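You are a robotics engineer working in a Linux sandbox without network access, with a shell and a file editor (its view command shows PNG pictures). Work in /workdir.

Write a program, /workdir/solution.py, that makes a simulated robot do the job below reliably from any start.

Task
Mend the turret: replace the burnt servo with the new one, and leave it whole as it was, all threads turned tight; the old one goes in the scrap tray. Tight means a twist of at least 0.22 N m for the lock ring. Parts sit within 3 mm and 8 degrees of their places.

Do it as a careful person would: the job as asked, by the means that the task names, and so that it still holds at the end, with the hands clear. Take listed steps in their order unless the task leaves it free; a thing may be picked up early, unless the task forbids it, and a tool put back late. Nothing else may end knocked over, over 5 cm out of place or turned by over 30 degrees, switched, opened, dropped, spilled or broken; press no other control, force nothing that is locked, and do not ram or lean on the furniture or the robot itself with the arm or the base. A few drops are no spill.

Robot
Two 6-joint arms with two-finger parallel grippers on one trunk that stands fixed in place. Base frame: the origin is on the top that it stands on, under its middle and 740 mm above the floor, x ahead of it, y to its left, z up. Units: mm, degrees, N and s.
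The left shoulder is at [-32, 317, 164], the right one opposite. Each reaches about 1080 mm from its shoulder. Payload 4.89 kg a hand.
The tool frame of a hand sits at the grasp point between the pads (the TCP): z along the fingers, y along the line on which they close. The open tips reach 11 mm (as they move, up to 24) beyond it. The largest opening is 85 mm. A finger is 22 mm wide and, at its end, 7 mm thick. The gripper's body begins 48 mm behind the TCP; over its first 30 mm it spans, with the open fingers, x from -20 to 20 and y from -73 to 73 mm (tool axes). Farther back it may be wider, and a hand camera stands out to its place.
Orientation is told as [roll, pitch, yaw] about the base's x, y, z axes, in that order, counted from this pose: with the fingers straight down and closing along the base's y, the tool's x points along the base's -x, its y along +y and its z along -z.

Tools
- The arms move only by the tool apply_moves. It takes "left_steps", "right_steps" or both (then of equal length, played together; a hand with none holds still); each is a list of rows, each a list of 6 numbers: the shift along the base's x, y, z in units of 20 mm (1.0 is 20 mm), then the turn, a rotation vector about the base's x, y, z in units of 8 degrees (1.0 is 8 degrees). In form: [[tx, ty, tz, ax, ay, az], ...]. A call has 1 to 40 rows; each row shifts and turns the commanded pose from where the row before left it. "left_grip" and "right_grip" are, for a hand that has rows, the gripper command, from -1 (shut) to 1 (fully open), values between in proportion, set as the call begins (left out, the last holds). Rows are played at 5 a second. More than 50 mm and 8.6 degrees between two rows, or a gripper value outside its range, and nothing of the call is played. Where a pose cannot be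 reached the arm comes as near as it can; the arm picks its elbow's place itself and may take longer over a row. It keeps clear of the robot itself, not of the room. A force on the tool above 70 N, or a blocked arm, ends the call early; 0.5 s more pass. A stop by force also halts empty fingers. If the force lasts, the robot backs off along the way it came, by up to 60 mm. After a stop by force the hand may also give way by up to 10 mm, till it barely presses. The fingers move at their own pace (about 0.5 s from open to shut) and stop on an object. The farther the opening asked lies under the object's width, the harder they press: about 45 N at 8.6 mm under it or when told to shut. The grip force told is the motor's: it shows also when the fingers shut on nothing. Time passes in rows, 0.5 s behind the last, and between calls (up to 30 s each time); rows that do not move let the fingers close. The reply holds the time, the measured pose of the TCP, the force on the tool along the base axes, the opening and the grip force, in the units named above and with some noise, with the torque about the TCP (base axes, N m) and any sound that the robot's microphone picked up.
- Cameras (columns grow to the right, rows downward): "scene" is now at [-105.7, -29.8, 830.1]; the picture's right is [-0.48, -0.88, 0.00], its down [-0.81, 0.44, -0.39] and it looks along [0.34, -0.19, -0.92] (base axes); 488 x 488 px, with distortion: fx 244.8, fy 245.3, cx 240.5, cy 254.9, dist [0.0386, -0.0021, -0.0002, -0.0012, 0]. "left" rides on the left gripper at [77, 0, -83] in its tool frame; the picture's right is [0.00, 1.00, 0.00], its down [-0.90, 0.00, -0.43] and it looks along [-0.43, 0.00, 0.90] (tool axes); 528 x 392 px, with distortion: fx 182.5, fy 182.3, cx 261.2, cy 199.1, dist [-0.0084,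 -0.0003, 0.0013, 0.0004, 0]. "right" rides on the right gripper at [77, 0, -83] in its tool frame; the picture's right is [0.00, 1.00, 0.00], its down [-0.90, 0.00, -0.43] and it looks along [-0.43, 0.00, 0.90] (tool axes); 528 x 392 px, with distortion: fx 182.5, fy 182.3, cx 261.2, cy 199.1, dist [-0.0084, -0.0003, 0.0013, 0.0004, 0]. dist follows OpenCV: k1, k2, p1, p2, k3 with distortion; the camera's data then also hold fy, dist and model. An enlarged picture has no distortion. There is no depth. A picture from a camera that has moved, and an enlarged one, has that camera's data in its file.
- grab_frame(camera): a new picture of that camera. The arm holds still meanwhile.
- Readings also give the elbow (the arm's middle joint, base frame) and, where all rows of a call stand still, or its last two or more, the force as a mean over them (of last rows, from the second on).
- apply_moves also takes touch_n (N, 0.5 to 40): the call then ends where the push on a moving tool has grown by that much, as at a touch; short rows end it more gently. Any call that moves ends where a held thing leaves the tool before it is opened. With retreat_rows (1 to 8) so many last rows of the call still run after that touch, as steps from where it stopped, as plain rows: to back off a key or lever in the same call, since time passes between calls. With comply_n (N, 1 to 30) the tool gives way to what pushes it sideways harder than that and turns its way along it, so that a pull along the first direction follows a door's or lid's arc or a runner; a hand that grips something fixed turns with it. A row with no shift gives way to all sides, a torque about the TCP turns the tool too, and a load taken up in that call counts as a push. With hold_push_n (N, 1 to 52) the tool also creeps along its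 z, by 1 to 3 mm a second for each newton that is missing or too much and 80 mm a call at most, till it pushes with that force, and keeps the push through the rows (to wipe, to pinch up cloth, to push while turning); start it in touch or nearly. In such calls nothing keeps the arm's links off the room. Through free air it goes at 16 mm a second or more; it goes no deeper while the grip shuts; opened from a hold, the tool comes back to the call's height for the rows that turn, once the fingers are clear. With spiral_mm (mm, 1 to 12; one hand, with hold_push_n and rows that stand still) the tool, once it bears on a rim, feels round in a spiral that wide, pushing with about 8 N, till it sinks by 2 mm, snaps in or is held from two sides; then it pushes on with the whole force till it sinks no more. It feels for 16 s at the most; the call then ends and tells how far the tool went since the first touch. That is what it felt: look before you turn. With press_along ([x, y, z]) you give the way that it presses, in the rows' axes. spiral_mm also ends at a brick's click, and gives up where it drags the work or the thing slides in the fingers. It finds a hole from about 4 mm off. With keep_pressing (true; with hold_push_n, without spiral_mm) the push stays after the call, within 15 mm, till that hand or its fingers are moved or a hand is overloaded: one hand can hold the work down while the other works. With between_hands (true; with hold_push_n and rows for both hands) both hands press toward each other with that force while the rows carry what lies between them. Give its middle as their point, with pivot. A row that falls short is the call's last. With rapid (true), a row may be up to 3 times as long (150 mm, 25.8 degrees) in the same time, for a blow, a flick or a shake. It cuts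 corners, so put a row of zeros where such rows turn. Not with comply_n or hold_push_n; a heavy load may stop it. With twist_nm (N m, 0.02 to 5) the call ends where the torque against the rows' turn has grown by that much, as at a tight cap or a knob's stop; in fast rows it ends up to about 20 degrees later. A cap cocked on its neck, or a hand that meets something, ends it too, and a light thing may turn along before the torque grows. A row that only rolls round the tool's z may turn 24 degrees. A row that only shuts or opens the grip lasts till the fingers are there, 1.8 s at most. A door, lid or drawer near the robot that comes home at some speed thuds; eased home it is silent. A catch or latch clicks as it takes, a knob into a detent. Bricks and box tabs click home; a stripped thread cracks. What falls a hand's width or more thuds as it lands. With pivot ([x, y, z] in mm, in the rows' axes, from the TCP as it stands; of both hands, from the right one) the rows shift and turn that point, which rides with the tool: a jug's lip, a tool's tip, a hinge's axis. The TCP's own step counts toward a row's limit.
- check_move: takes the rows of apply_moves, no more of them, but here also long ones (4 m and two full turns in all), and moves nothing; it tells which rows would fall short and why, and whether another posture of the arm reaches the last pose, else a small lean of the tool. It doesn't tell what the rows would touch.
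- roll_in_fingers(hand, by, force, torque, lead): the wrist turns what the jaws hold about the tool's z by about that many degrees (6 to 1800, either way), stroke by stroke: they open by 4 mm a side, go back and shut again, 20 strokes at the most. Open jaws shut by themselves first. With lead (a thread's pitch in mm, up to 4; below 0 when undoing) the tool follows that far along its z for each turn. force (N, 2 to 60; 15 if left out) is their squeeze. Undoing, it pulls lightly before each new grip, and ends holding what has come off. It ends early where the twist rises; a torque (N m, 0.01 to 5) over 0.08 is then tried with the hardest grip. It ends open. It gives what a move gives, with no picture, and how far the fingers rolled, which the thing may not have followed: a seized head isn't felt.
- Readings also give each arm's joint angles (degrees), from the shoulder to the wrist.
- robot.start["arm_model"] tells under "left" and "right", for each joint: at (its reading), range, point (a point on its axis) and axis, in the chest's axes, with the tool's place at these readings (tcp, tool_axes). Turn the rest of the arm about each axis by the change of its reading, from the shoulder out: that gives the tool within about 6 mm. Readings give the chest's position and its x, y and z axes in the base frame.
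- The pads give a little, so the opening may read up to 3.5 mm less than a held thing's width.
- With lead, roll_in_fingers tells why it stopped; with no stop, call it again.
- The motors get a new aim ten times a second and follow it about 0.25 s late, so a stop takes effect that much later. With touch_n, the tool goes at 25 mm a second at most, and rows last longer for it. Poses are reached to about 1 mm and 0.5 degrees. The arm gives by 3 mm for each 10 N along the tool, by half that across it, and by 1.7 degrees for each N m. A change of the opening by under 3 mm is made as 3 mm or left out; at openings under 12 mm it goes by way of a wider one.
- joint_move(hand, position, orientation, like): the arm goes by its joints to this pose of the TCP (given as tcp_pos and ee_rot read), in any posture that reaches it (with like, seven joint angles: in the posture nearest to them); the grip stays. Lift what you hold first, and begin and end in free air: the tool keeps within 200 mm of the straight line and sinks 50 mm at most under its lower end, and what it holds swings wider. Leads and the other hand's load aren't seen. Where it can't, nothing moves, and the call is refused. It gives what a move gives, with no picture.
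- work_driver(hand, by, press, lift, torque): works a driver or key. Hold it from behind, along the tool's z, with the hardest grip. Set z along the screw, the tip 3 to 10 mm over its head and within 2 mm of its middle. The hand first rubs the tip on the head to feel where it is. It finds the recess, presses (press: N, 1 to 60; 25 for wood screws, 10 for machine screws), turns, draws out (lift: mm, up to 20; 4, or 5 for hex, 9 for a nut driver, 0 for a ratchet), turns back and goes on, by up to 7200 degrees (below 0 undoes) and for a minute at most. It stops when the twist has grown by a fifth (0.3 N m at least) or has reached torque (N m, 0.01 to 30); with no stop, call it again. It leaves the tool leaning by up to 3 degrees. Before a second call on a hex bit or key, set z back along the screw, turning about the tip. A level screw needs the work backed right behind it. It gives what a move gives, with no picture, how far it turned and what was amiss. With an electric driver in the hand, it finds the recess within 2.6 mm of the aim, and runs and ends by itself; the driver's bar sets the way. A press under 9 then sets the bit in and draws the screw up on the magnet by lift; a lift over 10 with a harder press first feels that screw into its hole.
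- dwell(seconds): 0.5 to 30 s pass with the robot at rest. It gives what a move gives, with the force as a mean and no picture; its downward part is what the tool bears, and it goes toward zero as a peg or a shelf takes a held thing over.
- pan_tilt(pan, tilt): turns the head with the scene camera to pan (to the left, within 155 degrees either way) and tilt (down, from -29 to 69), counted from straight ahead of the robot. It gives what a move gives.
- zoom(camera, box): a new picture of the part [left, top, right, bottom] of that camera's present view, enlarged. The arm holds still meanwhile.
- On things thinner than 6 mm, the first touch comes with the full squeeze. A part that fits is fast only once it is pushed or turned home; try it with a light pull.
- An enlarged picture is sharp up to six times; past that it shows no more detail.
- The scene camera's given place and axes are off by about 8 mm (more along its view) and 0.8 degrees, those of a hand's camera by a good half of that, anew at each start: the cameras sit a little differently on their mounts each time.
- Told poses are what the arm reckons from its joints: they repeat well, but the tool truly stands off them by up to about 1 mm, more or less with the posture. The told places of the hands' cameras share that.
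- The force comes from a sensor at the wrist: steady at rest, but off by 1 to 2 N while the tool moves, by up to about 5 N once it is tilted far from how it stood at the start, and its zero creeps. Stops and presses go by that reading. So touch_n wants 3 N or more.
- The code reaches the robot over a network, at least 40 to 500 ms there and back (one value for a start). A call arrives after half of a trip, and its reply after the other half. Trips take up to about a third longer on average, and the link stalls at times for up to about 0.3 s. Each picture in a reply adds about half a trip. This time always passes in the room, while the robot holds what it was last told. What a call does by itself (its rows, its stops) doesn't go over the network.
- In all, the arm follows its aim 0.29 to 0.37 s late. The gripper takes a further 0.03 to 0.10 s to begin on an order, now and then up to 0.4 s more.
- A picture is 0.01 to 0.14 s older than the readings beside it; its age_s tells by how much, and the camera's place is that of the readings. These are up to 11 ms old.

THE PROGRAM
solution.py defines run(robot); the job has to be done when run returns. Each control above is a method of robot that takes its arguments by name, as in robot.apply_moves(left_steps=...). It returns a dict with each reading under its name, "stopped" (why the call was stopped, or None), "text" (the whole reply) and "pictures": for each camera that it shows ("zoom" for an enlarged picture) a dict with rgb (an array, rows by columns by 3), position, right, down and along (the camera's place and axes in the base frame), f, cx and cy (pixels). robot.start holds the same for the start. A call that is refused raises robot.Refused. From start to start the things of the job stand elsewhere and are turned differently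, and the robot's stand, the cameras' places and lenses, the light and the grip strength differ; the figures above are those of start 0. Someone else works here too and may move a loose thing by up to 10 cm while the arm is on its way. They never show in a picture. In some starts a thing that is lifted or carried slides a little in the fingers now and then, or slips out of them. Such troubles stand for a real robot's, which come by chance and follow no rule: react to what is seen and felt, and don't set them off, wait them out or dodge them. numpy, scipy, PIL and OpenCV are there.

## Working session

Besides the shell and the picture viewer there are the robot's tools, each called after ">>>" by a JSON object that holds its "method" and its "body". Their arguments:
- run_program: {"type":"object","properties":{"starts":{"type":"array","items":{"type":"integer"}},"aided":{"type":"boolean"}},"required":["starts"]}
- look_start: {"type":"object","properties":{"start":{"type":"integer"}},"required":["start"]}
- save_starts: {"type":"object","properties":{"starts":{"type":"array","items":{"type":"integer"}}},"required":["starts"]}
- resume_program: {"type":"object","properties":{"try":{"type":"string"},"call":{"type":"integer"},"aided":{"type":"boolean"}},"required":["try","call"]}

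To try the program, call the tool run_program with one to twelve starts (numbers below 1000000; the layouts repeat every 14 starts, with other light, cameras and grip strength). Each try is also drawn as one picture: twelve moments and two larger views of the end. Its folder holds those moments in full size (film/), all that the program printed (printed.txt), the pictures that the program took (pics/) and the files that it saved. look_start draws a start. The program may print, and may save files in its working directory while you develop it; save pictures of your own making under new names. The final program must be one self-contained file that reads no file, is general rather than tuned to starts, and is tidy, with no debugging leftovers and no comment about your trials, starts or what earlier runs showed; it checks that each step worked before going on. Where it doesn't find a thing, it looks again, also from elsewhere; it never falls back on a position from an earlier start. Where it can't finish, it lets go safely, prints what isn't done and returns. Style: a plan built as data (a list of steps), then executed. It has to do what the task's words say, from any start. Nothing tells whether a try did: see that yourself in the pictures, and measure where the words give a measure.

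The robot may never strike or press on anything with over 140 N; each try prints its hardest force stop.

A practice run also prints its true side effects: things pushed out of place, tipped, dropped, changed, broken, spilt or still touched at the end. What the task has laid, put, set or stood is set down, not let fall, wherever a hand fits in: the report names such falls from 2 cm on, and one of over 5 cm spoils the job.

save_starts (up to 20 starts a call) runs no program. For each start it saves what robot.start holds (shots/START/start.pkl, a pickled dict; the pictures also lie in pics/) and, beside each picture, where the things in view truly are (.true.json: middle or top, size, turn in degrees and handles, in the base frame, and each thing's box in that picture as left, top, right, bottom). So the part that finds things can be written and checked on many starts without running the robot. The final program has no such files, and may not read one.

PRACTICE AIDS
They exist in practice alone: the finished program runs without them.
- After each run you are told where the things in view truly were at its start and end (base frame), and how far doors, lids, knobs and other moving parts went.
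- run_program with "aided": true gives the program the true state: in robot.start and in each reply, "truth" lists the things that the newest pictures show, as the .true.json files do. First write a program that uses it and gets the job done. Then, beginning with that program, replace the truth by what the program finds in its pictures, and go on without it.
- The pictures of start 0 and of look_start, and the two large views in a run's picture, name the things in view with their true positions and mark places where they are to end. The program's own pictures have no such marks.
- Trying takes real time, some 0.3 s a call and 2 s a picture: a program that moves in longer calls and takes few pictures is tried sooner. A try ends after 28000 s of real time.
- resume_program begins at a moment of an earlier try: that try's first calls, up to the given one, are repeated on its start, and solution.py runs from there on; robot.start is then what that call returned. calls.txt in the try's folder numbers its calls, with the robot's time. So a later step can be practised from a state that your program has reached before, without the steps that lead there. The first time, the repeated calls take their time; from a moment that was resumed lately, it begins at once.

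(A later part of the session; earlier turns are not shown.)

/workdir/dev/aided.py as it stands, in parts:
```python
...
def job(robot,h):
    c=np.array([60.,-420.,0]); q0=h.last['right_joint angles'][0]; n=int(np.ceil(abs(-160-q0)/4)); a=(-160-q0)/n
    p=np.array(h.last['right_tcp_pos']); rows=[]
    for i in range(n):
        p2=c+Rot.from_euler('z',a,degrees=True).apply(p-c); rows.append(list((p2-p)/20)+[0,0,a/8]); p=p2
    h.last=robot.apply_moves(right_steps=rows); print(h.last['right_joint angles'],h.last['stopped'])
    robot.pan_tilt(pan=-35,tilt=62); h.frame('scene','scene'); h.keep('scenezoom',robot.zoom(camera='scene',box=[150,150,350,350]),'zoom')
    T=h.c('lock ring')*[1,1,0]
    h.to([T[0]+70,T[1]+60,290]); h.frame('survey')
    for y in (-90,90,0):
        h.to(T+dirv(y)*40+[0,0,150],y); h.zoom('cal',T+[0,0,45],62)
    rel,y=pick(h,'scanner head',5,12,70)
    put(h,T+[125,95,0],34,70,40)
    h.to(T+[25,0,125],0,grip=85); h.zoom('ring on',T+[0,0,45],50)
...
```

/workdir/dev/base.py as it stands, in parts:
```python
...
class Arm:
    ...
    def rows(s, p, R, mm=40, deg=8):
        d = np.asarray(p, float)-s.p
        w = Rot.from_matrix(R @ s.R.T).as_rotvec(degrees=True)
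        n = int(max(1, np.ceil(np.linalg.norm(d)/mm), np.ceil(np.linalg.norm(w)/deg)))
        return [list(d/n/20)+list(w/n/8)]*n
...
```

>>> {"method": "run_program", "body": {"starts": [1,5], "aided": true}}

```text
start 1: the program ran to its end; ended at 372 s after 189 calls; force stops 0; side effects: none; picture: runs/015_start1/film.png
truly, at the start (base frame, mm): new servo middle [432.0, -308.0, 24.0], turned -164.0 degrees; scanner head middle [283.0, -313.0, 75.0], turned -90.0 degrees; lock ring middle [285.0, -305.0, 42.0], turned -90.0 degrees; burnt servo middle [285.0, -305.0, 44.0], turned -90.0 degrees; scrap tray top [248.0, -101.0, 4.0], turned -97.0 degrees; red-topped wall middle [422.0, 104.0, 23.0], turned -90.0 degrees; red-topped wall middle [376.0, 104.0, 23.0], turned -90.0 degrees; green-topped wall middle [330.0, 104.0, 23.0], turned -90.0 degrees; leaflet middle [594.0, -343.0, 133.0], turned -84.0 degrees; red-topped wall middle [284.0, 104.0, 23.0], turned -90.0 degrees; red scrap tray middle [248.0, -101.0, 13.0], turned -97.0 degrees; red-topped wall middle [238.0, 104.0, 23.0], turned -90.0 degrees; leaflet middle [587.0, 330.0, 133.0], turned -90.0 degrees
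truly, at the end (base frame, mm): new servo middle [285.0, -305.0, 44.0], turned -90.0 degrees; scanner head middle [283.0, -313.0, 75.0], turned -90.0 degrees; lock ring middle [285.0, -305.0, 43.0], turned 159.0 degrees; burnt servo middle [249.0, -101.0, 26.0], turned -90.0 degrees; scrap tray top [248.0, -101.0, 4.0], turned -97.0 degrees; red scrap tray middle [248.0, -101.0, 13.0], turned -97.0 degrees; leaflet middle [594.0, -343.0, 133.0], turned -84.0 degrees; folded orange t-shirt middle [-30.0, -876.0, 52.0], turned 171.0 degrees; folded orange t-shirt middle [-24.0, -877.0, 31.0], turned 172.0 degrees; folded orange t-shirt middle [-22.0, -869.0, 10.0], turned 169.0 degrees; red-topped wall middle [284.0, 104.0, 23.0], turned -90.0 degrees; green-topped wall middle [330.0, 104.0, 23.0], turned -90.0 degrees; red-topped wall middle [238.0, 104.0, 23.0], turned -90.0 degrees; red-topped wall middle [376.0, 104.0, 23.0], turned -90.0 degrees
[-160.0, -23.4, 0.0, 110.6, 87.1, 90.2, -31.3] None
picked scanner head 40.8 yaw 0.0 tilt 0 w 48.0
undo 75.9 [ 285.1 -305.2   61.4] [-0.3, 0.0, -3.8] [-0.05, -0.07, -0.01] [285.0, -305.0, 44.0]
undo 90.1 [ 285.3 -304.5   63.1] [1.5, 3.1, -5.8] [-0.03, -0.07, -0.02] [285.0, -305.0, 46.0]
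undo 104.7 [ 285.4 -304.3   65. ] [0.5, 3.0, -5.3] [-0.18, -0.25, -0.03] [285.0, -305.0, 48.0]
undo 120.5 [ 285.2 -305.3   67.1] [3.0, -3.5, -4.7] [-0.04, -0.01, -0.02] [285.0, -305.0, 50.0]
  MOVED 135.0 lock ring [285.0, -305.0, 50.0] -112.0 -> [285.0, -305.0, 53.0] 155.0 1 tcp [ 284.8 -305.    70.3]
undo 135.0 [ 284.8 -305.    70.3] [-0.2, -0.1, -0.1] [0.03, -0.03, 0.01] [285.0, -305.0, 53.0]
picked new servo 206.4 yaw 16.0 tilt 0 w 15.9
fit new servo [ 0.10206036 -0.37380281  0.2       ] [-0.4, -0.2, 1.5]
picked lock ring 241.1 yaw 0 tilt 0 w 57.3
fit lock ring [ 0.66645022 -0.24016795  0.4       ] [0.1, -0.2, 0.7]
do 262.4 [ 284.9 -305.3   68.5] [1.9, -1.7, 4.3] [0.08, 0.02, 0.05] [285.0, -305.0, 48.0] False
do 278.8 [ 285.4 -305.2   66.2] [-1.2, 1.3, 4.3] [0.0, -0.07, 0.04] [285.0, -305.0, 46.0] False
do 295.4 [ 285.  -305.2   63.3] [-0.3, 0.8, 4.7] [0.03, -0.05, 0.05] [285.0, -305.0, 45.0] False
do 311.9 [ 285.5 -305.2   60.3] [-0.9, 0.7, 4.5] [0.02, -0.06, 0.09] [285.0, -305.0, 43.0] False
do 324.2 [ 285.2 -305.1   59.3] [0.9, 0.0, 0.7] [-0.01, 0.02, -0.22] [285.0, -305.0, 43.0] True
0.25 0.29 0.3 0.29 0.32 0.3 0.93 
picked scanner head 354.8 yaw 0.0 tilt 0 w 48.0
fit scanner head [ 0.2 -0.4 -0.2] [-0.2, -0.1, 1.4]
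END {'new servo': ([285.0, -305.0, 44.0], -90.0, 0), 'scanner head': ([283.0, -313.0, 75.0], -90.0, 0), 'lock ring': ([285.0, -305.0, 43.0], 159.0, 0), 'burnt servo': ([249.0, -101.0, 26.0], -90.0, 0)}
real 358.4040620326996

start 5: the program crashed; ended at 16 s after 9 calls; force stops 0; side effects: none; picture: runs/015_start5/film.png
truly, at the start (base frame, mm): new servo middle [358.0, -474.0, 24.0], turned -46.0 degrees; scanner head middle [233.0, -313.0, 75.0], turned -90.0 degrees; lock ring middle [235.0, -305.0, 42.0], turned -90.0 degrees; burnt servo middle [235.0, -305.0, 44.0], turned -90.0 degrees; scrap tray top [184.0, -125.0, 4.0], turned -79.0 degrees; leaflet middle [560.0, -391.0, 133.0], turned -93.0 degrees; red-topped wall middle [372.0, 104.0, 23.0], turned -90.0 degrees; red-topped wall middle [326.0, 104.0, 23.0], turned -90.0 degrees; green-topped wall middle [280.0, 104.0, 23.0], turned -90.0 degrees; red-topped wall middle [234.0, 104.0, 23.0], turned -90.0 degrees; red scrap tray middle [184.0, -125.0, 13.0], turned -79.0 degrees; red-topped wall middle [188.0, 104.0, 23.0], turned -90.0 degrees
truly, at the end (base frame, mm): new servo middle [358.0, -474.0, 24.0], turned -46.0 degrees; scanner head middle [233.0, -313.0, 75.0], turned -90.0 degrees; lock ring middle [235.0, -305.0, 42.0], turned -90.0 degrees; burnt servo middle [235.0, -305.0, 44.0], turned -90.0 degrees; scrap tray top [184.0, -125.0, 4.0], turned -79.0 degrees; red scrap tray middle [184.0, -125.0, 13.0], turned -79.0 degrees; leaflet middle [560.0, -391.0, 133.0], turned -93.0 degrees; folded orange t-shirt middle [-80.0, -876.0, 52.0], turned 171.0 degrees; folded orange t-shirt middle [-74.0, -877.0, 31.0], turned 172.0 degrees; folded orange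 t-shirt middle [-72.0, -869.0, 10.0], turned 169.0 degrees; green-topped wall middle [280.0, 104.0, 23.0], turned -90.0 degrees; red-topped wall middle [326.0, 104.0, 23.0], turned -90.0 degrees; red-topped wall middle [234.0, 104.0, 23.0], turned -90.0 degrees
[-160.4, -26.4, 0.0, 113.6, 87.4, 89.7, -30.7] None
  X 15.2 ['left hand out of reach, approached as far as the arm can: row 5 (row 5: the arm would meet the other arm; short by 15.0 mm and 7.0 degrees)']
real 12.098746538162231
Traceback (most recent call last):
  File "solution.py", line 151, in run
    try: job(robot,h)
         ~~~^^^^^^^^^
  File "solution.py", line 111, in job
    h.to(T+dirv(y)*40+[0,0,150],y); h.zoom('cal',T+[0,0,45],62)
    ~~~~^^^^^^^^^^^^^^^^^^^^^^^^^^
  File "solution.py", line 44, in to
    for i in range(0,len(rows),40): s.mv(rows[i:i+40],grip)
                                    ~~~~^^^^^^^^^^^^^^^^^^^
  File "solution.py", line 26, in mv
    s.last=s.r.apply_moves(left_steps=rows, **kw); s.tr(s.last)
           ~~~~~~~~~~~~~~~^^^^^^^^^^^^^^^^^^^^^^^
Refused: row 1 steps farther than a row can; nothing moved
```

```bash
cd /workdir; python3 - <<'EOF'
s=open('dev/aided.py').read()
s=s.replace("""        p2=c+Rot.from_euler('z',a,degrees=True).apply(p-c); rows""","""        v=Rot.from_euler('z',a,degrees=True).apply(p-c); rr=np.hypot(*v[:2])
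        if i>=n/3: v[:2]*=(rr+(640-rr)/(n-i))/rr
        p2=c+v; rows""").replace("abs(-160-q0)/4)","abs(-160-q0)/3.5)").replace("a=(-160-q0)/n","a=(-164-q0)/n")
s=s.replace("h.last=robot.apply_moves(right_steps=rows);","h.last=robot.apply_moves(right_steps=rows[:40]);")
open('dev/aided.py','w').write(s)
EOF
cp dev/aided.py solution.py; ls runs/015_start1
```

```text
calls.txt
data.pkl
film
film.png
pics
printed.txt
solution.py
```

>>> {"method": "run_program", "body": {"starts": [5,8,2,3,4,6,7,9], "aided": true}}

```text
start 5: the program ran to its end; ended at 376 s after 197 calls; force stops 0; side effects: none; picture: runs/016_start5/film.png
truly, at the start (base frame, mm): new servo middle [358.0, -474.0, 24.0], turned -46.0 degrees; scanner head middle [233.0, -313.0, 75.0], turned -90.0 degrees; lock ring middle [235.0, -305.0, 42.0], turned -90.0 degrees; burnt servo middle [235.0, -305.0, 44.0], turned -90.0 degrees; scrap tray top [184.0, -125.0, 4.0], turned -79.0 degrees; leaflet middle [560.0, -391.0, 133.0], turned -93.0 degrees; red-topped wall middle [372.0, 104.0, 23.0], turned -90.0 degrees; red-topped wall middle [326.0, 104.0, 23.0], turned -90.0 degrees; green-topped wall middle [280.0, 104.0, 23.0], turned -90.0 degrees; red-topped wall middle [234.0, 104.0, 23.0], turned -90.0 degrees; red scrap tray middle [184.0, -125.0, 13.0], turned -79.0 degrees; red-topped wall middle [188.0, 104.0, 23.0], turned -90.0 degrees
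truly, at the end (base frame, mm): new servo middle [235.0, -305.0, 44.0], turned -90.0 degrees; scanner head middle [233.0, -313.0, 75.0], turned -90.0 degrees; lock ring middle [235.0, -305.0, 43.0], turned 143.0 degrees; burnt servo middle [184.0, -125.0, 26.0], turned -90.0 degrees; scrap tray top [184.0, -125.0, 4.0], turned -79.0 degrees; red scrap tray middle [184.0, -125.0, 13.0], turned -79.0 degrees; leaflet middle [560.0, -391.0, 133.0], turned -93.0 degrees; red-topped wall middle [234.0, 104.0, 23.0], turned -90.0 degrees; green-topped wall middle [280.0, 104.0, 23.0], turned -90.0 degrees; red-topped wall middle [188.0, 104.0, 23.0], turned -90.0 degrees; red-topped wall middle [326.0, 104.0, 23.0], turned -90.0 degrees
[-152.4, 18.3, 0.0, 72.4, 90.9, 90.0, -18.3] None
picked scanner head 41.2 yaw 0.0 tilt 0 w 48.0
undo 76.2 [ 234.8 -305.4   60.8] [-1.9, -4.0, -6.4] [0.02, -0.12, -0.04] [235.0, -305.0, 44.0]
undo 90.8 [ 234.7 -305.3   63.2] [-1.3, -4.1, -6.7] [-0.05, -0.06, -0.04] [235.0, -305.0, 46.0]
undo 105.3 [ 234.9 -305.1   64.6] [-0.6, 0.2, -6.8] [-0.06, -0.12, -0.03] [235.0, -305.0, 48.0]
undo 120.2 [ 234.7 -305.2   66.9] [-0.2, 0.3, -6.6] [-0.08, -0.08, -0.05] [235.0, -305.0, 50.0]
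  MOVED 135.0 lock ring [235.0, -305.0, 50.0] -115.0 -> [235.0, -304.0, 54.0] 150.0 0 tcp [ 234.8 -304.9   70.6]
undo 135.0 [ 234.8 -304.9   70.6] [0.0, 0.0, -0.6] [-0.02, -0.03, -0.01] [235.0, -304.0, 54.0]
picked new servo 204.5 yaw -46.0 tilt -12 w 16.1
fit new servo [-0.02982228  0.19594408  0.1       ] [0.3, 1.0, 0.7]
  MOVED 231.5 lock ring [360.0, -100.0, 7.0] 65.0 -> [368.0, -43.0, 7.0] 61.0 0 tcp [360.  -99.9  70.8]
picked lock ring 244.5 yaw 0 tilt 0 w 58.7
fit lock ring [-0.08417058  0.39392964  0.        ] [-0.8, 0.3, 0.1]
do 265.8 [ 233.6 -304.9   67.9] [-6.4, -1.3, 4.7] [-0.1, -0.04, 0.02] [235.0, -305.0, 48.0] False
do 282.6 [ 234.8 -305.1   65. ] [-1.2, 0.6, 4.6] [0.05, -0.12, 0.05] [235.0, -305.0, 46.0] False
do 299.2 [ 234.6 -305.    62.8] [-2.0, -2.2, 4.6] [0.01, -0.06, 0.03] [235.0, -305.0, 45.0] False
do 315.5 [ 234.5 -305.1   60.2] [-1.6, 2.9, 6.2] [-0.08, -0.09, 0.08] [235.0, -305.0, 43.0] False
do 327.8 [ 234.6 -305.1   58.8] [0.3, 0.6, 0.1] [-0.09, 0.0, -0.24] [235.0, -305.0, 43.0] True
0.23 0.0 0.03 0.0 0.03 0.28 0.43 
picked scanner head 358.4 yaw 0.0 tilt 0 w 48.0
fit scanner head [ 0.2  0.2 -0.1] [-0.4, -0.2, 0.4]
END {'new servo': ([235.0, -305.0, 44.0], -90.0, 0), 'scanner head': ([233.0, -313.0, 75.0], -90.0, 0), 'lock ring': ([235.0, -305.0, 43.0], 143.0, 0), 'burnt servo': ([184.0, -125.0, 26.0], -90.0, 0)}
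real 407.65627574920654

start 8: the program ran to its end; ended at 332 s after 196 calls; force stops 0; side effects: none; picture: runs/016_start8/film.png
truly, at the start (base frame, mm): new servo middle [158.0, -300.0, 24.0], turned 176.0 degrees; scanner head middle [233.0, -313.0, 75.0], turned -90.0 degrees; lock ring middle [235.0, -305.0, 42.0], turned -90.0 degrees; scrap tray top [220.0, -126.0, 4.0], turned -65.0 degrees; leaflet middle [548.0, -389.0, 133.0], turned -89.0 degrees; red-topped wall middle [372.0, 104.0, 23.0], turned -90.0 degrees; red-topped wall middle [326.0, 104.0, 23.0], turned -90.0 degrees; leaflet middle [537.0, 330.0, 133.0], turned -90.0 degrees; green-topped wall middle [280.0, 104.0, 23.0], turned -90.0 degrees
truly, at the end (base frame, mm): new servo middle [235.0, -305.0, 44.0], turned -91.0 degrees; scanner head middle [233.0, -313.0, 75.0], turned -90.0 degrees; lock ring middle [235.0, -305.0, 42.0], turned 142.0 degrees; burnt servo middle [220.0, -125.0, 26.0], turned -90.0 degrees; scrap tray top [220.0, -126.0, 4.0], turned -65.0 degrees; red scrap tray middle [220.0, -126.0, 13.0], turned -65.0 degrees; leaflet middle [548.0, -389.0, 133.0], turned -89.0 degrees; red-topped wall middle [234.0, 104.0, 23.0], turned -90.0 degrees; green-topped wall middle [280.0, 104.0, 23.0], turned -90.0 degrees; red-topped wall middle [188.0, 104.0, 23.0], turned -90.0 degrees; red-topped wall middle [326.0, 104.0, 23.0], turned -90.0 degrees
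[-152.6, 18.9, 0.0, 63.5, 82.3, 90.0, -26.9] None
picked scanner head 36.2 yaw 0.0 tilt 0 w 48.0
undo 66.6 [ 235.4 -304.2   60.7] [0.2, -0.7, -6.0] [0.03, 0.02, -0.02] [235.0, -305.0, 44.0]
undo 80.0 [ 235.4 -304.5   62.9] [3.2, 2.5, -4.6] [0.2, 0.29, -0.04] [235.0, -305.0, 46.0]
undo 93.7 [ 235.5 -304.6   65.3] [0.8, 0.1, -5.6] [-0.03, 0.1, -0.02] [235.0, -305.0, 48.0]
undo 107.1 [ 235.2 -304.    66.3] [2.5, 2.7, -5.2] [0.05, 0.12, -0.04] [235.0, -305.0, 50.0]
  MOVED 120.8 lock ring [235.0, -305.0, 50.0] -113.0 -> [234.0, -306.0, 54.0] 151.0 0 tcp [ 234.7 -305.2   70.8]
undo 120.8 [ 234.7 -305.2   70.8] [-0.4, -0.3, -0.6] [0.06, -0.04, -0.01] [234.0, -306.0, 54.0]
  SLID 135.2 lock ring [ 1.   0.6 16.6] -> [ 0.1 -0.7 17.5] tilt 1 yaw 67.0 c [360.0, -101.0, 22.0] w 58.5 tcp [ 360.2 -100.3   39.5]
picked new servo 179.5 yaw -4.0 tilt 0 w 15.9
fit new servo [ 0.59302435  0.19975641 16.3       ] [0.8, -0.5, -0.3]
  MOVED 192.7 new servo [235.0, -305.0, 61.0] -90.0 -> [235.0, -305.0, 44.0] -90.0 0 tcp [ 234.8 -305.8   92.5]
picked lock ring 206.0 yaw 0 tilt 0 w 58.5
  SLID 211.6 lock ring [-0.3 -0.5 19.5] -> [ 1.   0.4 19.2] tilt 0 yaw 151.0 c [235.0, -306.0, 106.0] w 58.5 tcp [ 235.5 -305.   125.2]
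fit lock ring [1.03354978 0.84016795 0.6       ] [0.2, -0.1, 0.8]
do 224.7 [ 234.5 -304.5   68.1] [-0.4, 1.2, 5.2] [0.12, -0.02, 0.05] [235.0, -305.0, 48.0] False
do 240.7 [ 235.6 -304.6   65.6] [1.0, 3.9, 5.3] [0.02, 0.06, 0.03] [235.0, -305.0, 46.0] False
do 255.9 [ 235.9 -304.5   62.9] [0.8, 2.4, 5.6] [0.05, -0.04, 0.04] [235.0, -305.0, 44.0] False
do 270.9 [ 235.4 -304.3   59.8] [-0.6, 0.6, 5.2] [-0.01, -0.06, 0.05] [235.0, -305.0, 43.0] False
do 281.6 [ 235.2 -305.1   59.2] [-0.2, -0.7, 0.8] [0.07, -0.06, -0.19] [235.0, -305.0, 43.0] True
0.23 0.22 0.24 0.26 0.28 0.01 0.03 0.01 0.09 0.14 0.17 0.28 0.3 0.24 
picked scanner head 318.2 yaw 0.0 tilt 0 w 48.0
fit scanner head [ 0.1  0.  -0.2] [-0.3, -1.0, 0.8]
END {'new servo': ([235.0, -305.0, 44.0], -91.0, 0), 'scanner head': ([233.0, -313.0, 75.0], -90.0, 0), 'lock ring': ([235.0, -305.0, 42.0], 142.0, 0), 'burnt servo': ([220.0, -125.0, 26.0], -90.0, 0)}
real 407.54682660102844

start 2: the program ran to its end; ended at 316 s after 191 calls; force stops 0; side effects: none; picture: runs/016_start2/film.png
truly, at the start (base frame, mm): new servo middle [365.0, -399.0, 24.0], turned 76.0 degrees; scanner head middle [233.0, -313.0, 75.0], turned -90.0 degrees; lock ring middle [235.0, -305.0, 42.0], turned -90.0 degrees; burnt servo middle [235.0, -305.0, 44.0], turned -90.0 degrees; scrap tray top [263.0, -137.0, 4.0], turned -76.0 degrees; leaflet middle [547.0, -387.0, 133.0], turned -83.0 degrees; red-topped wall middle [372.0, 104.0, 23.0], turned -90.0 degrees; red-topped wall middle [326.0, 104.0, 23.0], turned -90.0 degrees; red scrap tray middle [263.0, -137.0, 13.0], turned -76.0 degrees; green-topped wall middle [280.0, 104.0, 23.0], turned -90.0 degrees; red-topped wall middle [234.0, 104.0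, 23.0], turned -90.0 degrees; red-topped wall middle [188.0, 104.0, 23.0], turned -90.0 degrees
truly, at the end (base frame, mm): new servo middle [235.0, -305.0, 44.0], turned -91.0 degrees; scanner head middle [233.0, -314.0, 75.0], turned -90.0 degrees; lock ring middle [235.0, -305.0, 43.0], turned 155.0 degrees; burnt servo middle [263.0, -137.0, 26.0], turned -89.0 degrees; scrap tray top [263.0, -137.0, 4.0], turned -76.0 degrees; red scrap tray middle [263.0, -137.0, 13.0], turned -76.0 degrees; leaflet middle [547.0, -387.0, 133.0], turned -83.0 degrees; red-topped wall middle [234.0, 104.0, 23.0], turned -90.0 degrees; green-topped wall middle [280.0, 104.0, 23.0], turned -90.0 degrees; red-topped wall middle [188.0, 104.0, 23.0], turned -90.0 degrees; red-topped wall middle [326.0, 104.0, 23.0], turned -90.0 degrees
[-157.5, 18.3, 0.0, 70.7, 89.0, 90.0, -22.8] None
picked scanner head 34.4 yaw 0.0 tilt 0 w 48.1
  SLID 36.0 scanner head [ 0.5  0.3 17.1] -> [ 0.6  0.4 19. ] tilt 1 yaw -90.0 c [234.0, -313.0, 103.0] w 48.1 tcp [ 234.7 -313.3  122. ]
undo 63.5 [ 234.8 -305.    61.4] [-0.1, -0.2, -4.7] [-0.04, -0.03, -0.03] [235.0, -305.0, 44.0]
undo 76.8 [ 234.8 -305.5   62.7] [-1.1, -3.4, -6.5] [-0.02, 0.04, -0.04] [235.0, -305.0, 46.0]
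undo 90.0 [ 234.7 -305.5   64.9] [-1.7, -3.3, -6.8] [-0.03, -0.04, -0.01] [235.0, -305.0, 48.0]
undo 103.6 [ 234.9 -304.7   66.9] [-0.1, -0.7, -6.5] [0.04, 0.06, -0.03] [235.0, -305.0, 50.0]
  MOVED 117.3 lock ring [235.0, -305.0, 50.0] -115.0 -> [235.0, -305.0, 54.0] 149.0 0 tcp [ 235.2 -305.3   71.2]
undo 117.3 [ 235.2 -305.3   71.2] [-0.1, 0.5, -0.4] [-0.07, 0.0, 0.01] [235.0, -305.0, 54.0]
  SLID 152.5 burnt servo [-0.  -0.6 28.6] -> [-0.2  0.3 34.1] tilt 1 yaw -90.0 c [263.0, -138.0, 88.0] w 12.9 tcp [ 262.8 -137.8  122.1]
picked new servo 171.4 yaw -104.0 tilt 0 w 15.9
  SLID 179.3 new servo [-0.5 -0.5 30.1] -> [-0.4 -0.3 34.5] tilt 1 yaw -91.0 c [236.0, -306.0, 90.0] w 12.9 tcp [ 235.6 -306.3  124.5]
fit new servo [ 0.31257129 -0.38795033  4.4       ] [0.2, 0.2, 2.0]
picked lock ring 200.9 yaw 0 tilt 0 w 57.7
fit lock ring [-0.22090569 -0.09890438  0.2       ] [0.1, 0.1, 0.6]
do 219.2 [ 234.6 -304.8   67.3] [-1.8, -2.7, 5.4] [0.04, -0.03, 0.05] [235.0, -305.0, 48.0] False
do 234.5 [ 234.6 -305.    64.9] [-0.5, 0.5, 5.4] [0.04, 0.01, 0.04] [235.0, -305.0, 46.0] False
do 249.3 [ 235.3 -304.8   62.1] [-1.0, 0.6, 4.2] [-0.11, -0.02, 0.05] [235.0, -305.0, 44.0] False
do 264.1 [ 234.7 -304.9   58.9] [-0.8, 1.4, 4.5] [-0.06, 0.0, 0.03] [235.0, -305.0, 43.0] False
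do 274.8 [ 234.6 -305.    58.3] [0.2, -0.1, 1.2] [-0.07, 0.07, -0.22] [235.0, -305.0, 43.0] True
0.23 0.23 0.28 0.22 0.16 0.24 0.24 0.23 0.57 
picked scanner head 302.4 yaw 0.0 tilt 0 w 48.1
fit scanner head [-0.1 -0.4  0. ] [0.0, 0.1, 2.4]
END {'new servo': ([235.0, -305.0, 44.0], -91.0, 0), 'scanner head': ([233.0, -314.0, 75.0], -90.0, 0), 'lock ring': ([235.0, -305.0, 43.0], 155.0, 0), 'burnt servo': ([263.0, -137.0, 26.0], -89.0, 0)}
real 393.74592089653015

start 3: the program ran to its end; ended at 404 s after 196 calls; force stops 0; side effects: none; picture: runs/016_start3/film.png
truly, at the start (base frame, mm): new servo middle [254.0, -425.0, 24.0], turned 123.0 degrees; scanner head middle [233.0, -313.0, 75.0], turned -90.0 degrees; lock ring middle [235.0, -305.0, 42.0], turned -90.0 degrees; burnt servo middle [235.0, -305.0, 44.0], turned -90.0 degrees; scrap tray top [232.0, -110.0, 4.0], turned -91.0 degrees; leaflet middle [568.0, -402.0, 133.0], turned -91.0 degrees; red-topped wall middle [372.0, 104.0, 23.0], turned -90.0 degrees; red-topped wall middle [326.0, 104.0, 23.0], turned -90.0 degrees; green-topped wall middle [280.0, 104.0, 23.0], turned -90.0 degrees; leaflet middle [537.0, 330.0, 133.0], turned -90.0 degrees
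truly, at the end (base frame, mm): new servo middle [235.0, -305.0, 44.0], turned -91.0 degrees; scanner head middle [233.0, -313.0, 75.0], turned -90.0 degrees; lock ring middle [235.0, -305.0, 42.0], turned 140.0 degrees; burnt servo middle [232.0, -110.0, 26.0], turned -90.0 degrees; scrap tray top [232.0, -110.0, 4.0], turned -91.0 degrees; red scrap tray middle [232.0, -110.0, 13.0], turned -91.0 degrees; leaflet middle [568.0, -402.0, 133.0], turned -91.0 degrees; red-topped wall middle [234.0, 104.0, 23.0], turned -90.0 degrees; green-topped wall middle [280.0, 104.0, 23.0], turned -90.0 degrees; red-topped wall middle [188.0, 104.0, 23.0], turned -90.0 degrees; red-topped wall middle [326.0, 104.0, 23.0], turned -90.0 degrees
[-157.2, 18.5, 0.0, 75.3, 93.7, 89.9, -40.5] None
picked scanner head 43.4 yaw 0.0 tilt 0 w 47.9
undo 80.2 [ 235.4 -304.6   61.8] [1.2, 3.5, -2.7] [0.0, 0.0, -0.02] [235.0, -305.0, 44.0]
undo 95.3 [ 235.6 -304.7   63.2] [2.7, -3.1, -4.2] [0.0, 0.1, -0.03] [235.0, -305.0, 46.0]
undo 110.4 [ 235.2 -305.3   65.8] [0.3, -0.2, -5.9] [-0.03, 0.02, -0.02] [235.0, -305.0, 48.0]
undo 125.3 [ 235.4 -304.7   66.5] [0.4, -0.4, -5.6] [-0.04, 0.14, -0.02] [235.0, -305.0, 50.0]
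  MOVED 140.9 lock ring [235.0, -305.0, 50.0] -116.0 -> [235.0, -304.0, 53.0] 150.0 0 tcp [ 234.8 -305.    70.6]
undo 140.9 [ 234.8 -305.    70.6] [0.3, -0.2, 0.4] [0.02, 0.05, 0.0] [235.0, -304.0, 53.0]
picked new servo 214.2 yaw -57.0 tilt 0 w 16.0
  SLID 226.6 new servo [ 0.2 -0.3 30.3] -> [-0.9  1.  30.4] tilt 1 yaw -90.0 c [233.0, -304.0, 72.0] w 16.0 tcp [ 234.1 -304.9  102.4]
fit new servo [ 0.41933528 -0.17231952  0.        ] [0.5, -0.2, 0.7]
picked lock ring 252.7 yaw 0 tilt 0 w 58.9
fit lock ring [ 0.09009496 -0.18899934  0.3       ] [-0.3, -0.2, 1.8]
do 275.0 [ 235.1 -305.1   68.1] [-1.4, -1.7, 5.4] [0.05, 0.12, 0.04] [235.0, -305.0, 48.0] False
do 292.5 [ 235.2 -305.3   66.6] [0.4, 4.9, 7.6] [0.02, 0.02, 0.04] [235.0, -305.0, 46.0] False
do 309.5 [ 235.2 -305.1   63. ] [0.0, 0.1, 5.1] [0.05, 0.01, 0.04] [235.0, -305.0, 45.0] False
do 326.8 [ 235.2 -305.3   60. ] [-0.5, 1.2, 5.3] [0.03, 0.02, 0.03] [235.0, -305.0, 43.0] False
do 340.1 [ 235.3 -305.1   58.5] [0.5, -0.2, 1.4] [-0.05, 0.08, -0.24] [235.0, -305.0, 43.0] True
0.25 0.26 0.04 0.03 0.05 0.05 0.05 0.07 0.13 0.19 0.3 0.32 0.26 0.21 
picked scanner head 385.9 yaw 0.0 tilt 0 w 47.9
fit scanner head [ 0.3 -0.6 -0.1] [-0.2, -0.4, 1.6]
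END {'new servo': ([235.0, -305.0, 44.0], -91.0, 0), 'scanner head': ([233.0, -313.0, 75.0], -90.0, 0), 'lock ring': ([235.0, -305.0, 42.0], 140.0, 0), 'burnt servo': ([232.0, -110.0, 26.0], -90.0, 0)}
real 365.5123336315155

start 4: the program ran to its end; ended at 39 s after 29 calls; force stops 0; side effects: none; picture: runs/016_start4/film.png
truly, at the start (base frame, mm): new servo middle [310.0, -339.0, 24.0], turned -151.0 degrees; scanner head middle [233.0, -313.0, 75.0], turned -90.0 degrees; lock ring middle [235.0, -305.0, 42.0], turned -90.0 degrees; scrap tray top [219.0, -138.0, 4.0], turned -88.0 degrees; leaflet middle [567.0, -388.0, 133.0], turned -92.0 degrees; red-topped wall middle [372.0, 104.0, 23.0], turned -90.0 degrees; red-topped wall middle [326.0, 104.0, 23.0], turned -90.0 degrees; green-topped wall middle [280.0, 104.0, 23.0], turned -90.0 degrees; leaflet middle [537.0, 330.0, 133.0], turned -90.0 degrees
truly, at the end (base frame, mm): new servo middle [310.0, -339.0, 24.0], turned -151.0 degrees; scanner head middle [451.0, -254.0, 15.0], turned -96.0 degrees; lock ring middle [235.0, -305.0, 42.0], turned -90.0 degrees; burnt servo middle [235.0, -305.0, 44.0], turned -90.0 degrees; scrap tray top [219.0, -138.0, 4.0], turned -88.0 degrees; red scrap tray middle [219.0, -138.0, 13.0], turned -88.0 degrees; leaflet middle [567.0, -388.0, 133.0], turned -92.0 degrees; red-topped wall middle [372.0, 104.0, 23.0], turned -90.0 degrees; red-topped wall middle [326.0, 104.0, 23.0], turned -90.0 degrees; green-topped wall middle [280.0, 104.0, 23.0], turned -90.0 degrees; red-topped wall middle [234.0, 104.0, 23.0], turned -90.0 degrees; red-topped wall middle [188.0, 104.0, 23.0], turned -90.0 degrees
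[-154.3, 18.5, 0.0, 71.1, 89.4, 90.1, -23.9] None
picked scanner head 32.0 yaw 0.0 tilt 0 w 48.0
  X 35.1 ['heard: thud', 'stopped in row 6 (left hand): the held thing left the tool; the commanded pose is now the measured one']
  SLID 35.1 scanner head [ 2.1  0.1 18.1] -> [-92.3 -42.6 107.7] tilt 85 yaw -92.0 c [454.0, -252.0, 16.0] w 14.0 tcp [ 360.8 -209.4  122.9]
  LOST scanner head {'name': 'scanner head', 'centre': [454.0, -252.0, 16.0], 'size': [48.0, 29.0, 34.0], 'yaw': -92.0, 'tilt': 85, 'foot_top_z': [0.0, 32.0]}
  MOVED 37.3 scanner head [454.0, -252.0, 16.0] -92.0 -> [451.0, -254.0, 15.0] -96.0 90 tcp [ 360.8 -209.3  123. ]
{'name': 'scanner head', 'centre': [451.0, -254.0, 15.0], 'size': [48.0, 29.0, 34.0], 'yaw': -96.0, 'tilt': 90, 'foot_top_z': [0.0, 29.0]}
real 45.56380319595337

start 6: the program ran to its end; ended at 328 s after 190 calls; force stops 0; side effects: none; picture: runs/016_start6/film.png
truly, at the start (base frame, mm): new servo middle [275.0, -369.0, 24.0], turned -2.0 degrees; scanner head middle [233.0, -313.0, 75.0], turned -90.0 degrees; lock ring middle [235.0, -305.0, 42.0], turned -90.0 degrees; burnt servo middle [235.0, -305.0, 44.0], turned -90.0 degrees; scrap tray top [158.0, -131.0, 4.0], turned -85.0 degrees; red-topped wall middle [372.0, 104.0, 23.0], turned -90.0 degrees; red-topped wall middle [326.0, 104.0, 23.0], turned -90.0 degrees; green-topped wall middle [280.0, 104.0, 23.0], turned -90.0 degrees; leaflet middle [561.0, -382.0, 133.0], turned -86.0 degrees; red-topped wall middle [234.0, 104.0, 23.0], turned -90.0 degrees; red scrap tray middle [158.0, -131.0, 13.0], turned -85.0 degrees; red-topped wall middle [188.0, 104.0, 23.0], turned -90.0 degrees
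truly, at the end (base frame, mm): new servo middle [235.0, -305.0, 44.0], turned -90.0 degrees; scanner head middle [233.0, -314.0, 75.0], turned -90.0 degrees; lock ring middle [235.0, -305.0, 42.0], turned 146.0 degrees; burnt servo middle [158.0, -131.0, 26.0], turned -90.0 degrees; scrap tray top [158.0, -131.0, 4.0], turned -85.0 degrees; red scrap tray middle [158.0, -131.0, 13.0], turned -85.0 degrees; leaflet middle [561.0, -382.0, 133.0], turned -86.0 degrees; red-topped wall middle [234.0, 104.0, 23.0], turned -90.0 degrees; green-topped wall middle [280.0, 104.0, 23.0], turned -90.0 degrees; red-topped wall middle [188.0, 104.0, 23.0], turned -90.0 degrees; red-topped wall middle [326.0, 104.0, 23.0], turned -90.0 degrees
[-154.5, 18.8, 0.0, 63.4, 82.3, 90.0, -34.8] None
picked scanner head 35.4 yaw 0.0 tilt 0 w 48.0
undo 66.4 [ 234.6 -305.    61.4] [0.8, -0.5, -7.2] [-0.04, -0.08, -0.01] [235.0, -305.0, 44.0]
undo 79.9 [ 234.9 -305.4   63.1] [-0.2, 0.6, -5.7] [-0.09, -0.29, -0.01] [235.0, -305.0, 46.0]
undo 94.1 [ 234.9 -304.8   65. ] [0.1, -0.9, -6.2] [0.08, 0.03, -0.01] [235.0, -305.0, 48.0]
undo 107.6 [ 234.7 -305.3   66.9] [0.0, 0.0, -5.7] [0.0, -0.12, -0.01] [235.0, -305.0, 50.0]
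  MOVED 121.5 lock ring [235.0, -305.0, 50.0] -115.0 -> [236.0, -304.0, 53.0] 150.0 1 tcp [ 235.1 -304.6   70.7]
undo 121.5 [ 235.1 -304.6   70.7] [0.1, -0.3, -0.4] [0.04, 0.01, 0.01] [236.0, -304.0, 53.0]
picked new servo 181.1 yaw -2.0 tilt 0 w 16.0
fit new servo [-0.01420347 -0.28628387 -0.1       ] [0.6, -0.1, 1.2]
picked lock ring 210.6 yaw 0 tilt 0 w 58.9
fit lock ring [-0.30990504  0.51100066  0.1       ] [0.4, 0.3, 1.4]
do 229.6 [ 234.5 -305.    67.5] [-3.7, 0.9, 4.7] [0.07, 0.07, 0.07] [235.0, -305.0, 48.0] False
do 244.7 [ 234.9 -304.6   65.1] [0.1, 1.0, 5.0] [0.05, 0.08, 0.06] [235.0, -305.0, 46.0] False
do 259.9 [ 234.7 -305.1   62. ] [-0.6, 1.2, 4.4] [0.08, 0.0, 0.06] [235.0, -305.0, 45.0] False
do 275.1 [ 235.7 -304.9   58.7] [0.8, 3.4, 4.7] [0.16, -0.06, 0.09] [235.0, -305.0, 43.0] False
do 286.1 [ 234.6 -305.5   58. ] [-0.5, -0.6, 0.4] [-0.06, 0.02, -0.21] [235.0, -305.0, 43.0] True
0.27 0.29 0.3 0.32 0.04 0.05 0.05 0.45 
picked scanner head 313.6 yaw 0.0 tilt 0 w 48.0
fit scanner head [ 0.3 -0.3  0. ] [0.4, 0.1, 1.8]
END {'new servo': ([235.0, -305.0, 44.0], -90.0, 0), 'scanner head': ([233.0, -314.0, 75.0], -90.0, 0), 'lock ring': ([235.0, -305.0, 42.0], 146.0, 0), 'burnt servo': ([158.0, -131.0, 26.0], -90.0, 0)}
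real 384.8915832042694

start 7: the program ran to its end; ended at 336 s after 196 calls; force stops 0; side effects: none; picture: runs/016_start7/film.png
truly, at the start (base frame, mm): new servo middle [264.0, -441.0, 24.0], turned -51.0 degrees; scanner head middle [233.0, -313.0, 75.0], turned -90.0 degrees; lock ring middle [235.0, -305.0, 42.0], turned -90.0 degrees; scrap tray top [240.0, -126.0, 4.0], turned -58.0 degrees; leaflet middle [539.0, -404.0, 133.0], turned -93.0 degrees; red-topped wall middle [372.0, 104.0, 23.0], turned -90.0 degrees; red-topped wall middle [326.0, 104.0, 23.0], turned -90.0 degrees; red scrap tray middle [240.0, -126.0, 13.0], turned -58.0 degrees; green-topped wall middle [280.0, 104.0, 23.0], turned -90.0 degrees; red-topped wall middle [234.0, 104.0, 23.0], turned -90.0 degrees; red-topped wall middle [188.0, 104.0, 23.0], turned -90.0 degrees
truly, at the end (base frame, mm): new servo middle [235.0, -305.0, 44.0], turned -91.0 degrees; scanner head middle [233.0, -313.0, 75.0], turned -90.0 degrees; lock ring middle [235.0, -305.0, 42.0], turned 138.0 degrees; burnt servo middle [240.0, -124.0, 26.0], turned -90.0 degrees; scrap tray top [240.0, -126.0, 4.0], turned -58.0 degrees; red scrap tray middle [240.0, -126.0, 13.0], turned -58.0 degrees; leaflet middle [539.0, -404.0, 133.0], turned -93.0 degrees; folded orange t-shirt middle [-80.0, -876.0, 52.0], turned 171.0 degrees; red-topped wall middle [234.0, 104.0, 23.0], turned -90.0 degrees; green-topped wall middle [280.0, 104.0, 23.0], turned -90.0 degrees; red-topped wall middle [188.0, 104.0, 23.0], turned -90.0 degrees; red-topped wall middle [326.0, 104.0, 23.0], turned -90.0 degrees
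[-153.0, 18.6, 0.0, 77.3, 95.8, 90.1, -22.3] None
picked scanner head 36.3 yaw 0.0 tilt 0 w 48.0
undo 67.1 [ 235.1 -305.2   61.2] [0.6, 0.0, -6.5] [-0.05, 0.03, -0.02] [235.0, -305.0, 44.0]
undo 81.1 [ 235.  -304.7   63.3] [1.7, 2.5, -5.2] [-0.09, -0.09, -0.01] [235.0, -305.0, 46.0]
undo 94.8 [ 235.2 -304.9   64.9] [-0.1, -0.1, -6.4] [-0.03, 0.0, 0.01] [235.0, -305.0, 48.0]
undo 108.7 [ 234.8 -304.9   67.6] [0.0, 0.6, -3.0] [-0.11, 0.0, -0.01] [235.0, -305.0, 50.0]
  MOVED 121.7 lock ring [235.0, -305.0, 50.0] -114.0 -> [235.0, -305.0, 53.0] 150.0 0 tcp [ 235.2 -304.5   69.9]
undo 121.7 [ 235.2 -304.5   69.9] [0.0, 0.4, -1.4] [-0.07, 0.01, 0.0] [235.0, -305.0, 53.0]
picked new servo 180.9 yaw -51.0 tilt 0 w 15.9
fit new servo [0.51421392 0.09296501 0.        ] [0.0, 0.0, 1.1]
picked lock ring 209.2 yaw 0 tilt 0 w 58.4
fit lock ring [-0.01100066  0.19009496  0.1       ] [0.0, 0.0, 1.3]
do 228.2 [ 234.7 -305.1   67.5] [-0.7, 1.6, 4.7] [-0.03, -0.02, 0.05] [235.0, -305.0, 48.0] False
do 243.4 [ 235.3 -305.    64.8] [-0.6, 1.7, 4.2] [-0.03, 0.05, 0.06] [235.0, -305.0, 46.0] False
do 258.4 [ 236.  -305.    62.3] [0.5, 3.5, 5.8] [-0.08, 0.01, 0.04] [235.0, -305.0, 44.0] False
do 273.6 [ 234.6 -305.    59.1] [-2.2, -1.8, 3.1] [0.0, -0.07, 0.04] [235.0, -305.0, 43.0] False
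do 284.5 [ 235.3 -305.    58.4] [0.0, 0.7, 0.5] [-0.13, -0.02, -0.19] [235.0, -305.0, 43.0] True
0.23 0.25 0.28 0.3 0.04 0.05 0.05 0.08 0.1 0.18 0.2 0.37 0.42 0.44 
picked scanner head 321.7 yaw 0.0 tilt 0 w 48.0
fit scanner head [-0.1  0.1 -0.3] [-0.2, 0.1, 0.6]
END {'new servo': ([235.0, -305.0, 44.0], -91.0, 0), 'scanner head': ([233.0, -313.0, 75.0], -90.0, 0), 'lock ring': ([235.0, -305.0, 42.0], 138.0, 0), 'burnt servo': ([240.0, -124.0, 26.0], -90.0, 0)}
real 332.1521496772766

start 9: the program ran to its end; ended at 48 s after 29 calls; force stops 0; side effects: none; picture: runs/016_start9/film.png
truly, at the start (base frame, mm): new servo middle [247.0, -438.0, 24.0], turned 65.0 degrees; scanner head middle [233.0, -313.0, 75.0], turned -90.0 degrees; lock ring middle [235.0, -305.0, 42.0], turned -90.0 degrees; scrap tray top [210.0, -122.0, 4.0], turned -82.0 degrees; leaflet middle [565.0, -388.0, 133.0], turned -92.0 degrees; red-topped wall middle [372.0, 104.0, 23.0], turned -90.0 degrees; red-topped wall middle [326.0, 104.0, 23.0], turned -90.0 degrees; green-topped wall middle [280.0, 104.0, 23.0], turned -90.0 degrees; red scrap tray middle [210.0, -122.0, 13.0], turned -82.0 degrees; red-topped wall middle [234.0, 104.0, 23.0], turned -90.0 degrees; red-topped wall middle [188.0, 104.0, 23.0], turned -90.0 degrees; leaflet middle [537.0, 330.0, 133.0], turned -90.0 degrees
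truly, at the end (base frame, mm): new servo middle [247.0, -438.0, 24.0], turned 65.0 degrees; scanner head middle [316.0, -245.0, 19.0], turned -90.0 degrees; lock ring middle [235.0, -305.0, 42.0], turned -90.0 degrees; burnt servo middle [235.0, -305.0, 44.0], turned -90.0 degrees; scrap tray top [210.0, -122.0, 4.0], turned -82.0 degrees; red scrap tray middle [210.0, -122.0, 13.0], turned -82.0 degrees; leaflet middle [565.0, -388.0, 133.0], turned -92.0 degrees; red-topped wall middle [372.0, 104.0, 23.0], turned -90.0 degrees; red-topped wall middle [326.0, 104.0, 23.0], turned -90.0 degrees; green-topped wall middle [280.0, 104.0, 23.0], turned -90.0 degrees; red-topped wall middle [234.0, 104.0, 23.0], turned -90.0 degrees; red-topped wall middle [188.0, 104.0, 23.0], turned -90.0 degrees
[-154.7, 18.3, 0.0, 71.4, 89.7, 89.9, -20.9] None
picked scanner head 39.2 yaw 0.0 tilt 0 w 48.0
  X 43.1 ['heard: thud', 'stopped in row 6 (left hand): the held thing left the tool; the commanded pose is now the measured one']
  SLID 43.1 scanner head [ 1.4 -0.1 18. ] -> [ 43.  -34.6 102.8] tilt 0 yaw -90.0 c [316.0, -245.0, 19.0] w 0.0 tcp [ 359.2 -210.   121.6]
  LOST scanner head {'name': 'scanner head', 'centre': [316.0, -245.0, 19.0], 'size': [48.0, 29.0, 34.0], 'yaw': -90.0, 'tilt': 0, 'foot_top_z': [2.0, 36.0]}
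{'name': 'scanner head', 'centre': [316.0, -245.0, 19.0], 'size': [48.0, 29.0, 34.0], 'yaw': -90.0, 'tilt': 0, 'foot_top_z': [2.0, 36.0]}
real 56.17459416389465
```

```bash
cd /workdir; grep -n ' 340.1 ' runs/016_start3/calls.txt; cat dev/base.py > solution.py; cat >> solution.py <<'EOF'
def ring(r):
    t=r['truth']; t=t.get('things',t) if isinstance(t,dict) else t
    return [(x['yaw'],x['centre'][2]) for x in t if x['name']=='lock ring']
def run(robot):
    robot.grab_frame(camera='left')
    def step(a):
        r=robot.apply_moves(left_steps=[[0,0,0,0,0,a/8]]+[[0]*6]*2)
        print(r['left_ee_rot'][2], ring(r), r['left_wrist_torque'], r['left_wrist_force'][2], r['left_grip_width'], [l for l in r['text'].split('\n') if 'heard' in l]); return r
    for i in range(30):
        r=step(-2)
        if r['left_wrist_torque'][2]>1.0: break
    print('back')
    for i in range(22): step(2)
EOF
```

```text
158:158 340.1 s apply_moves
```

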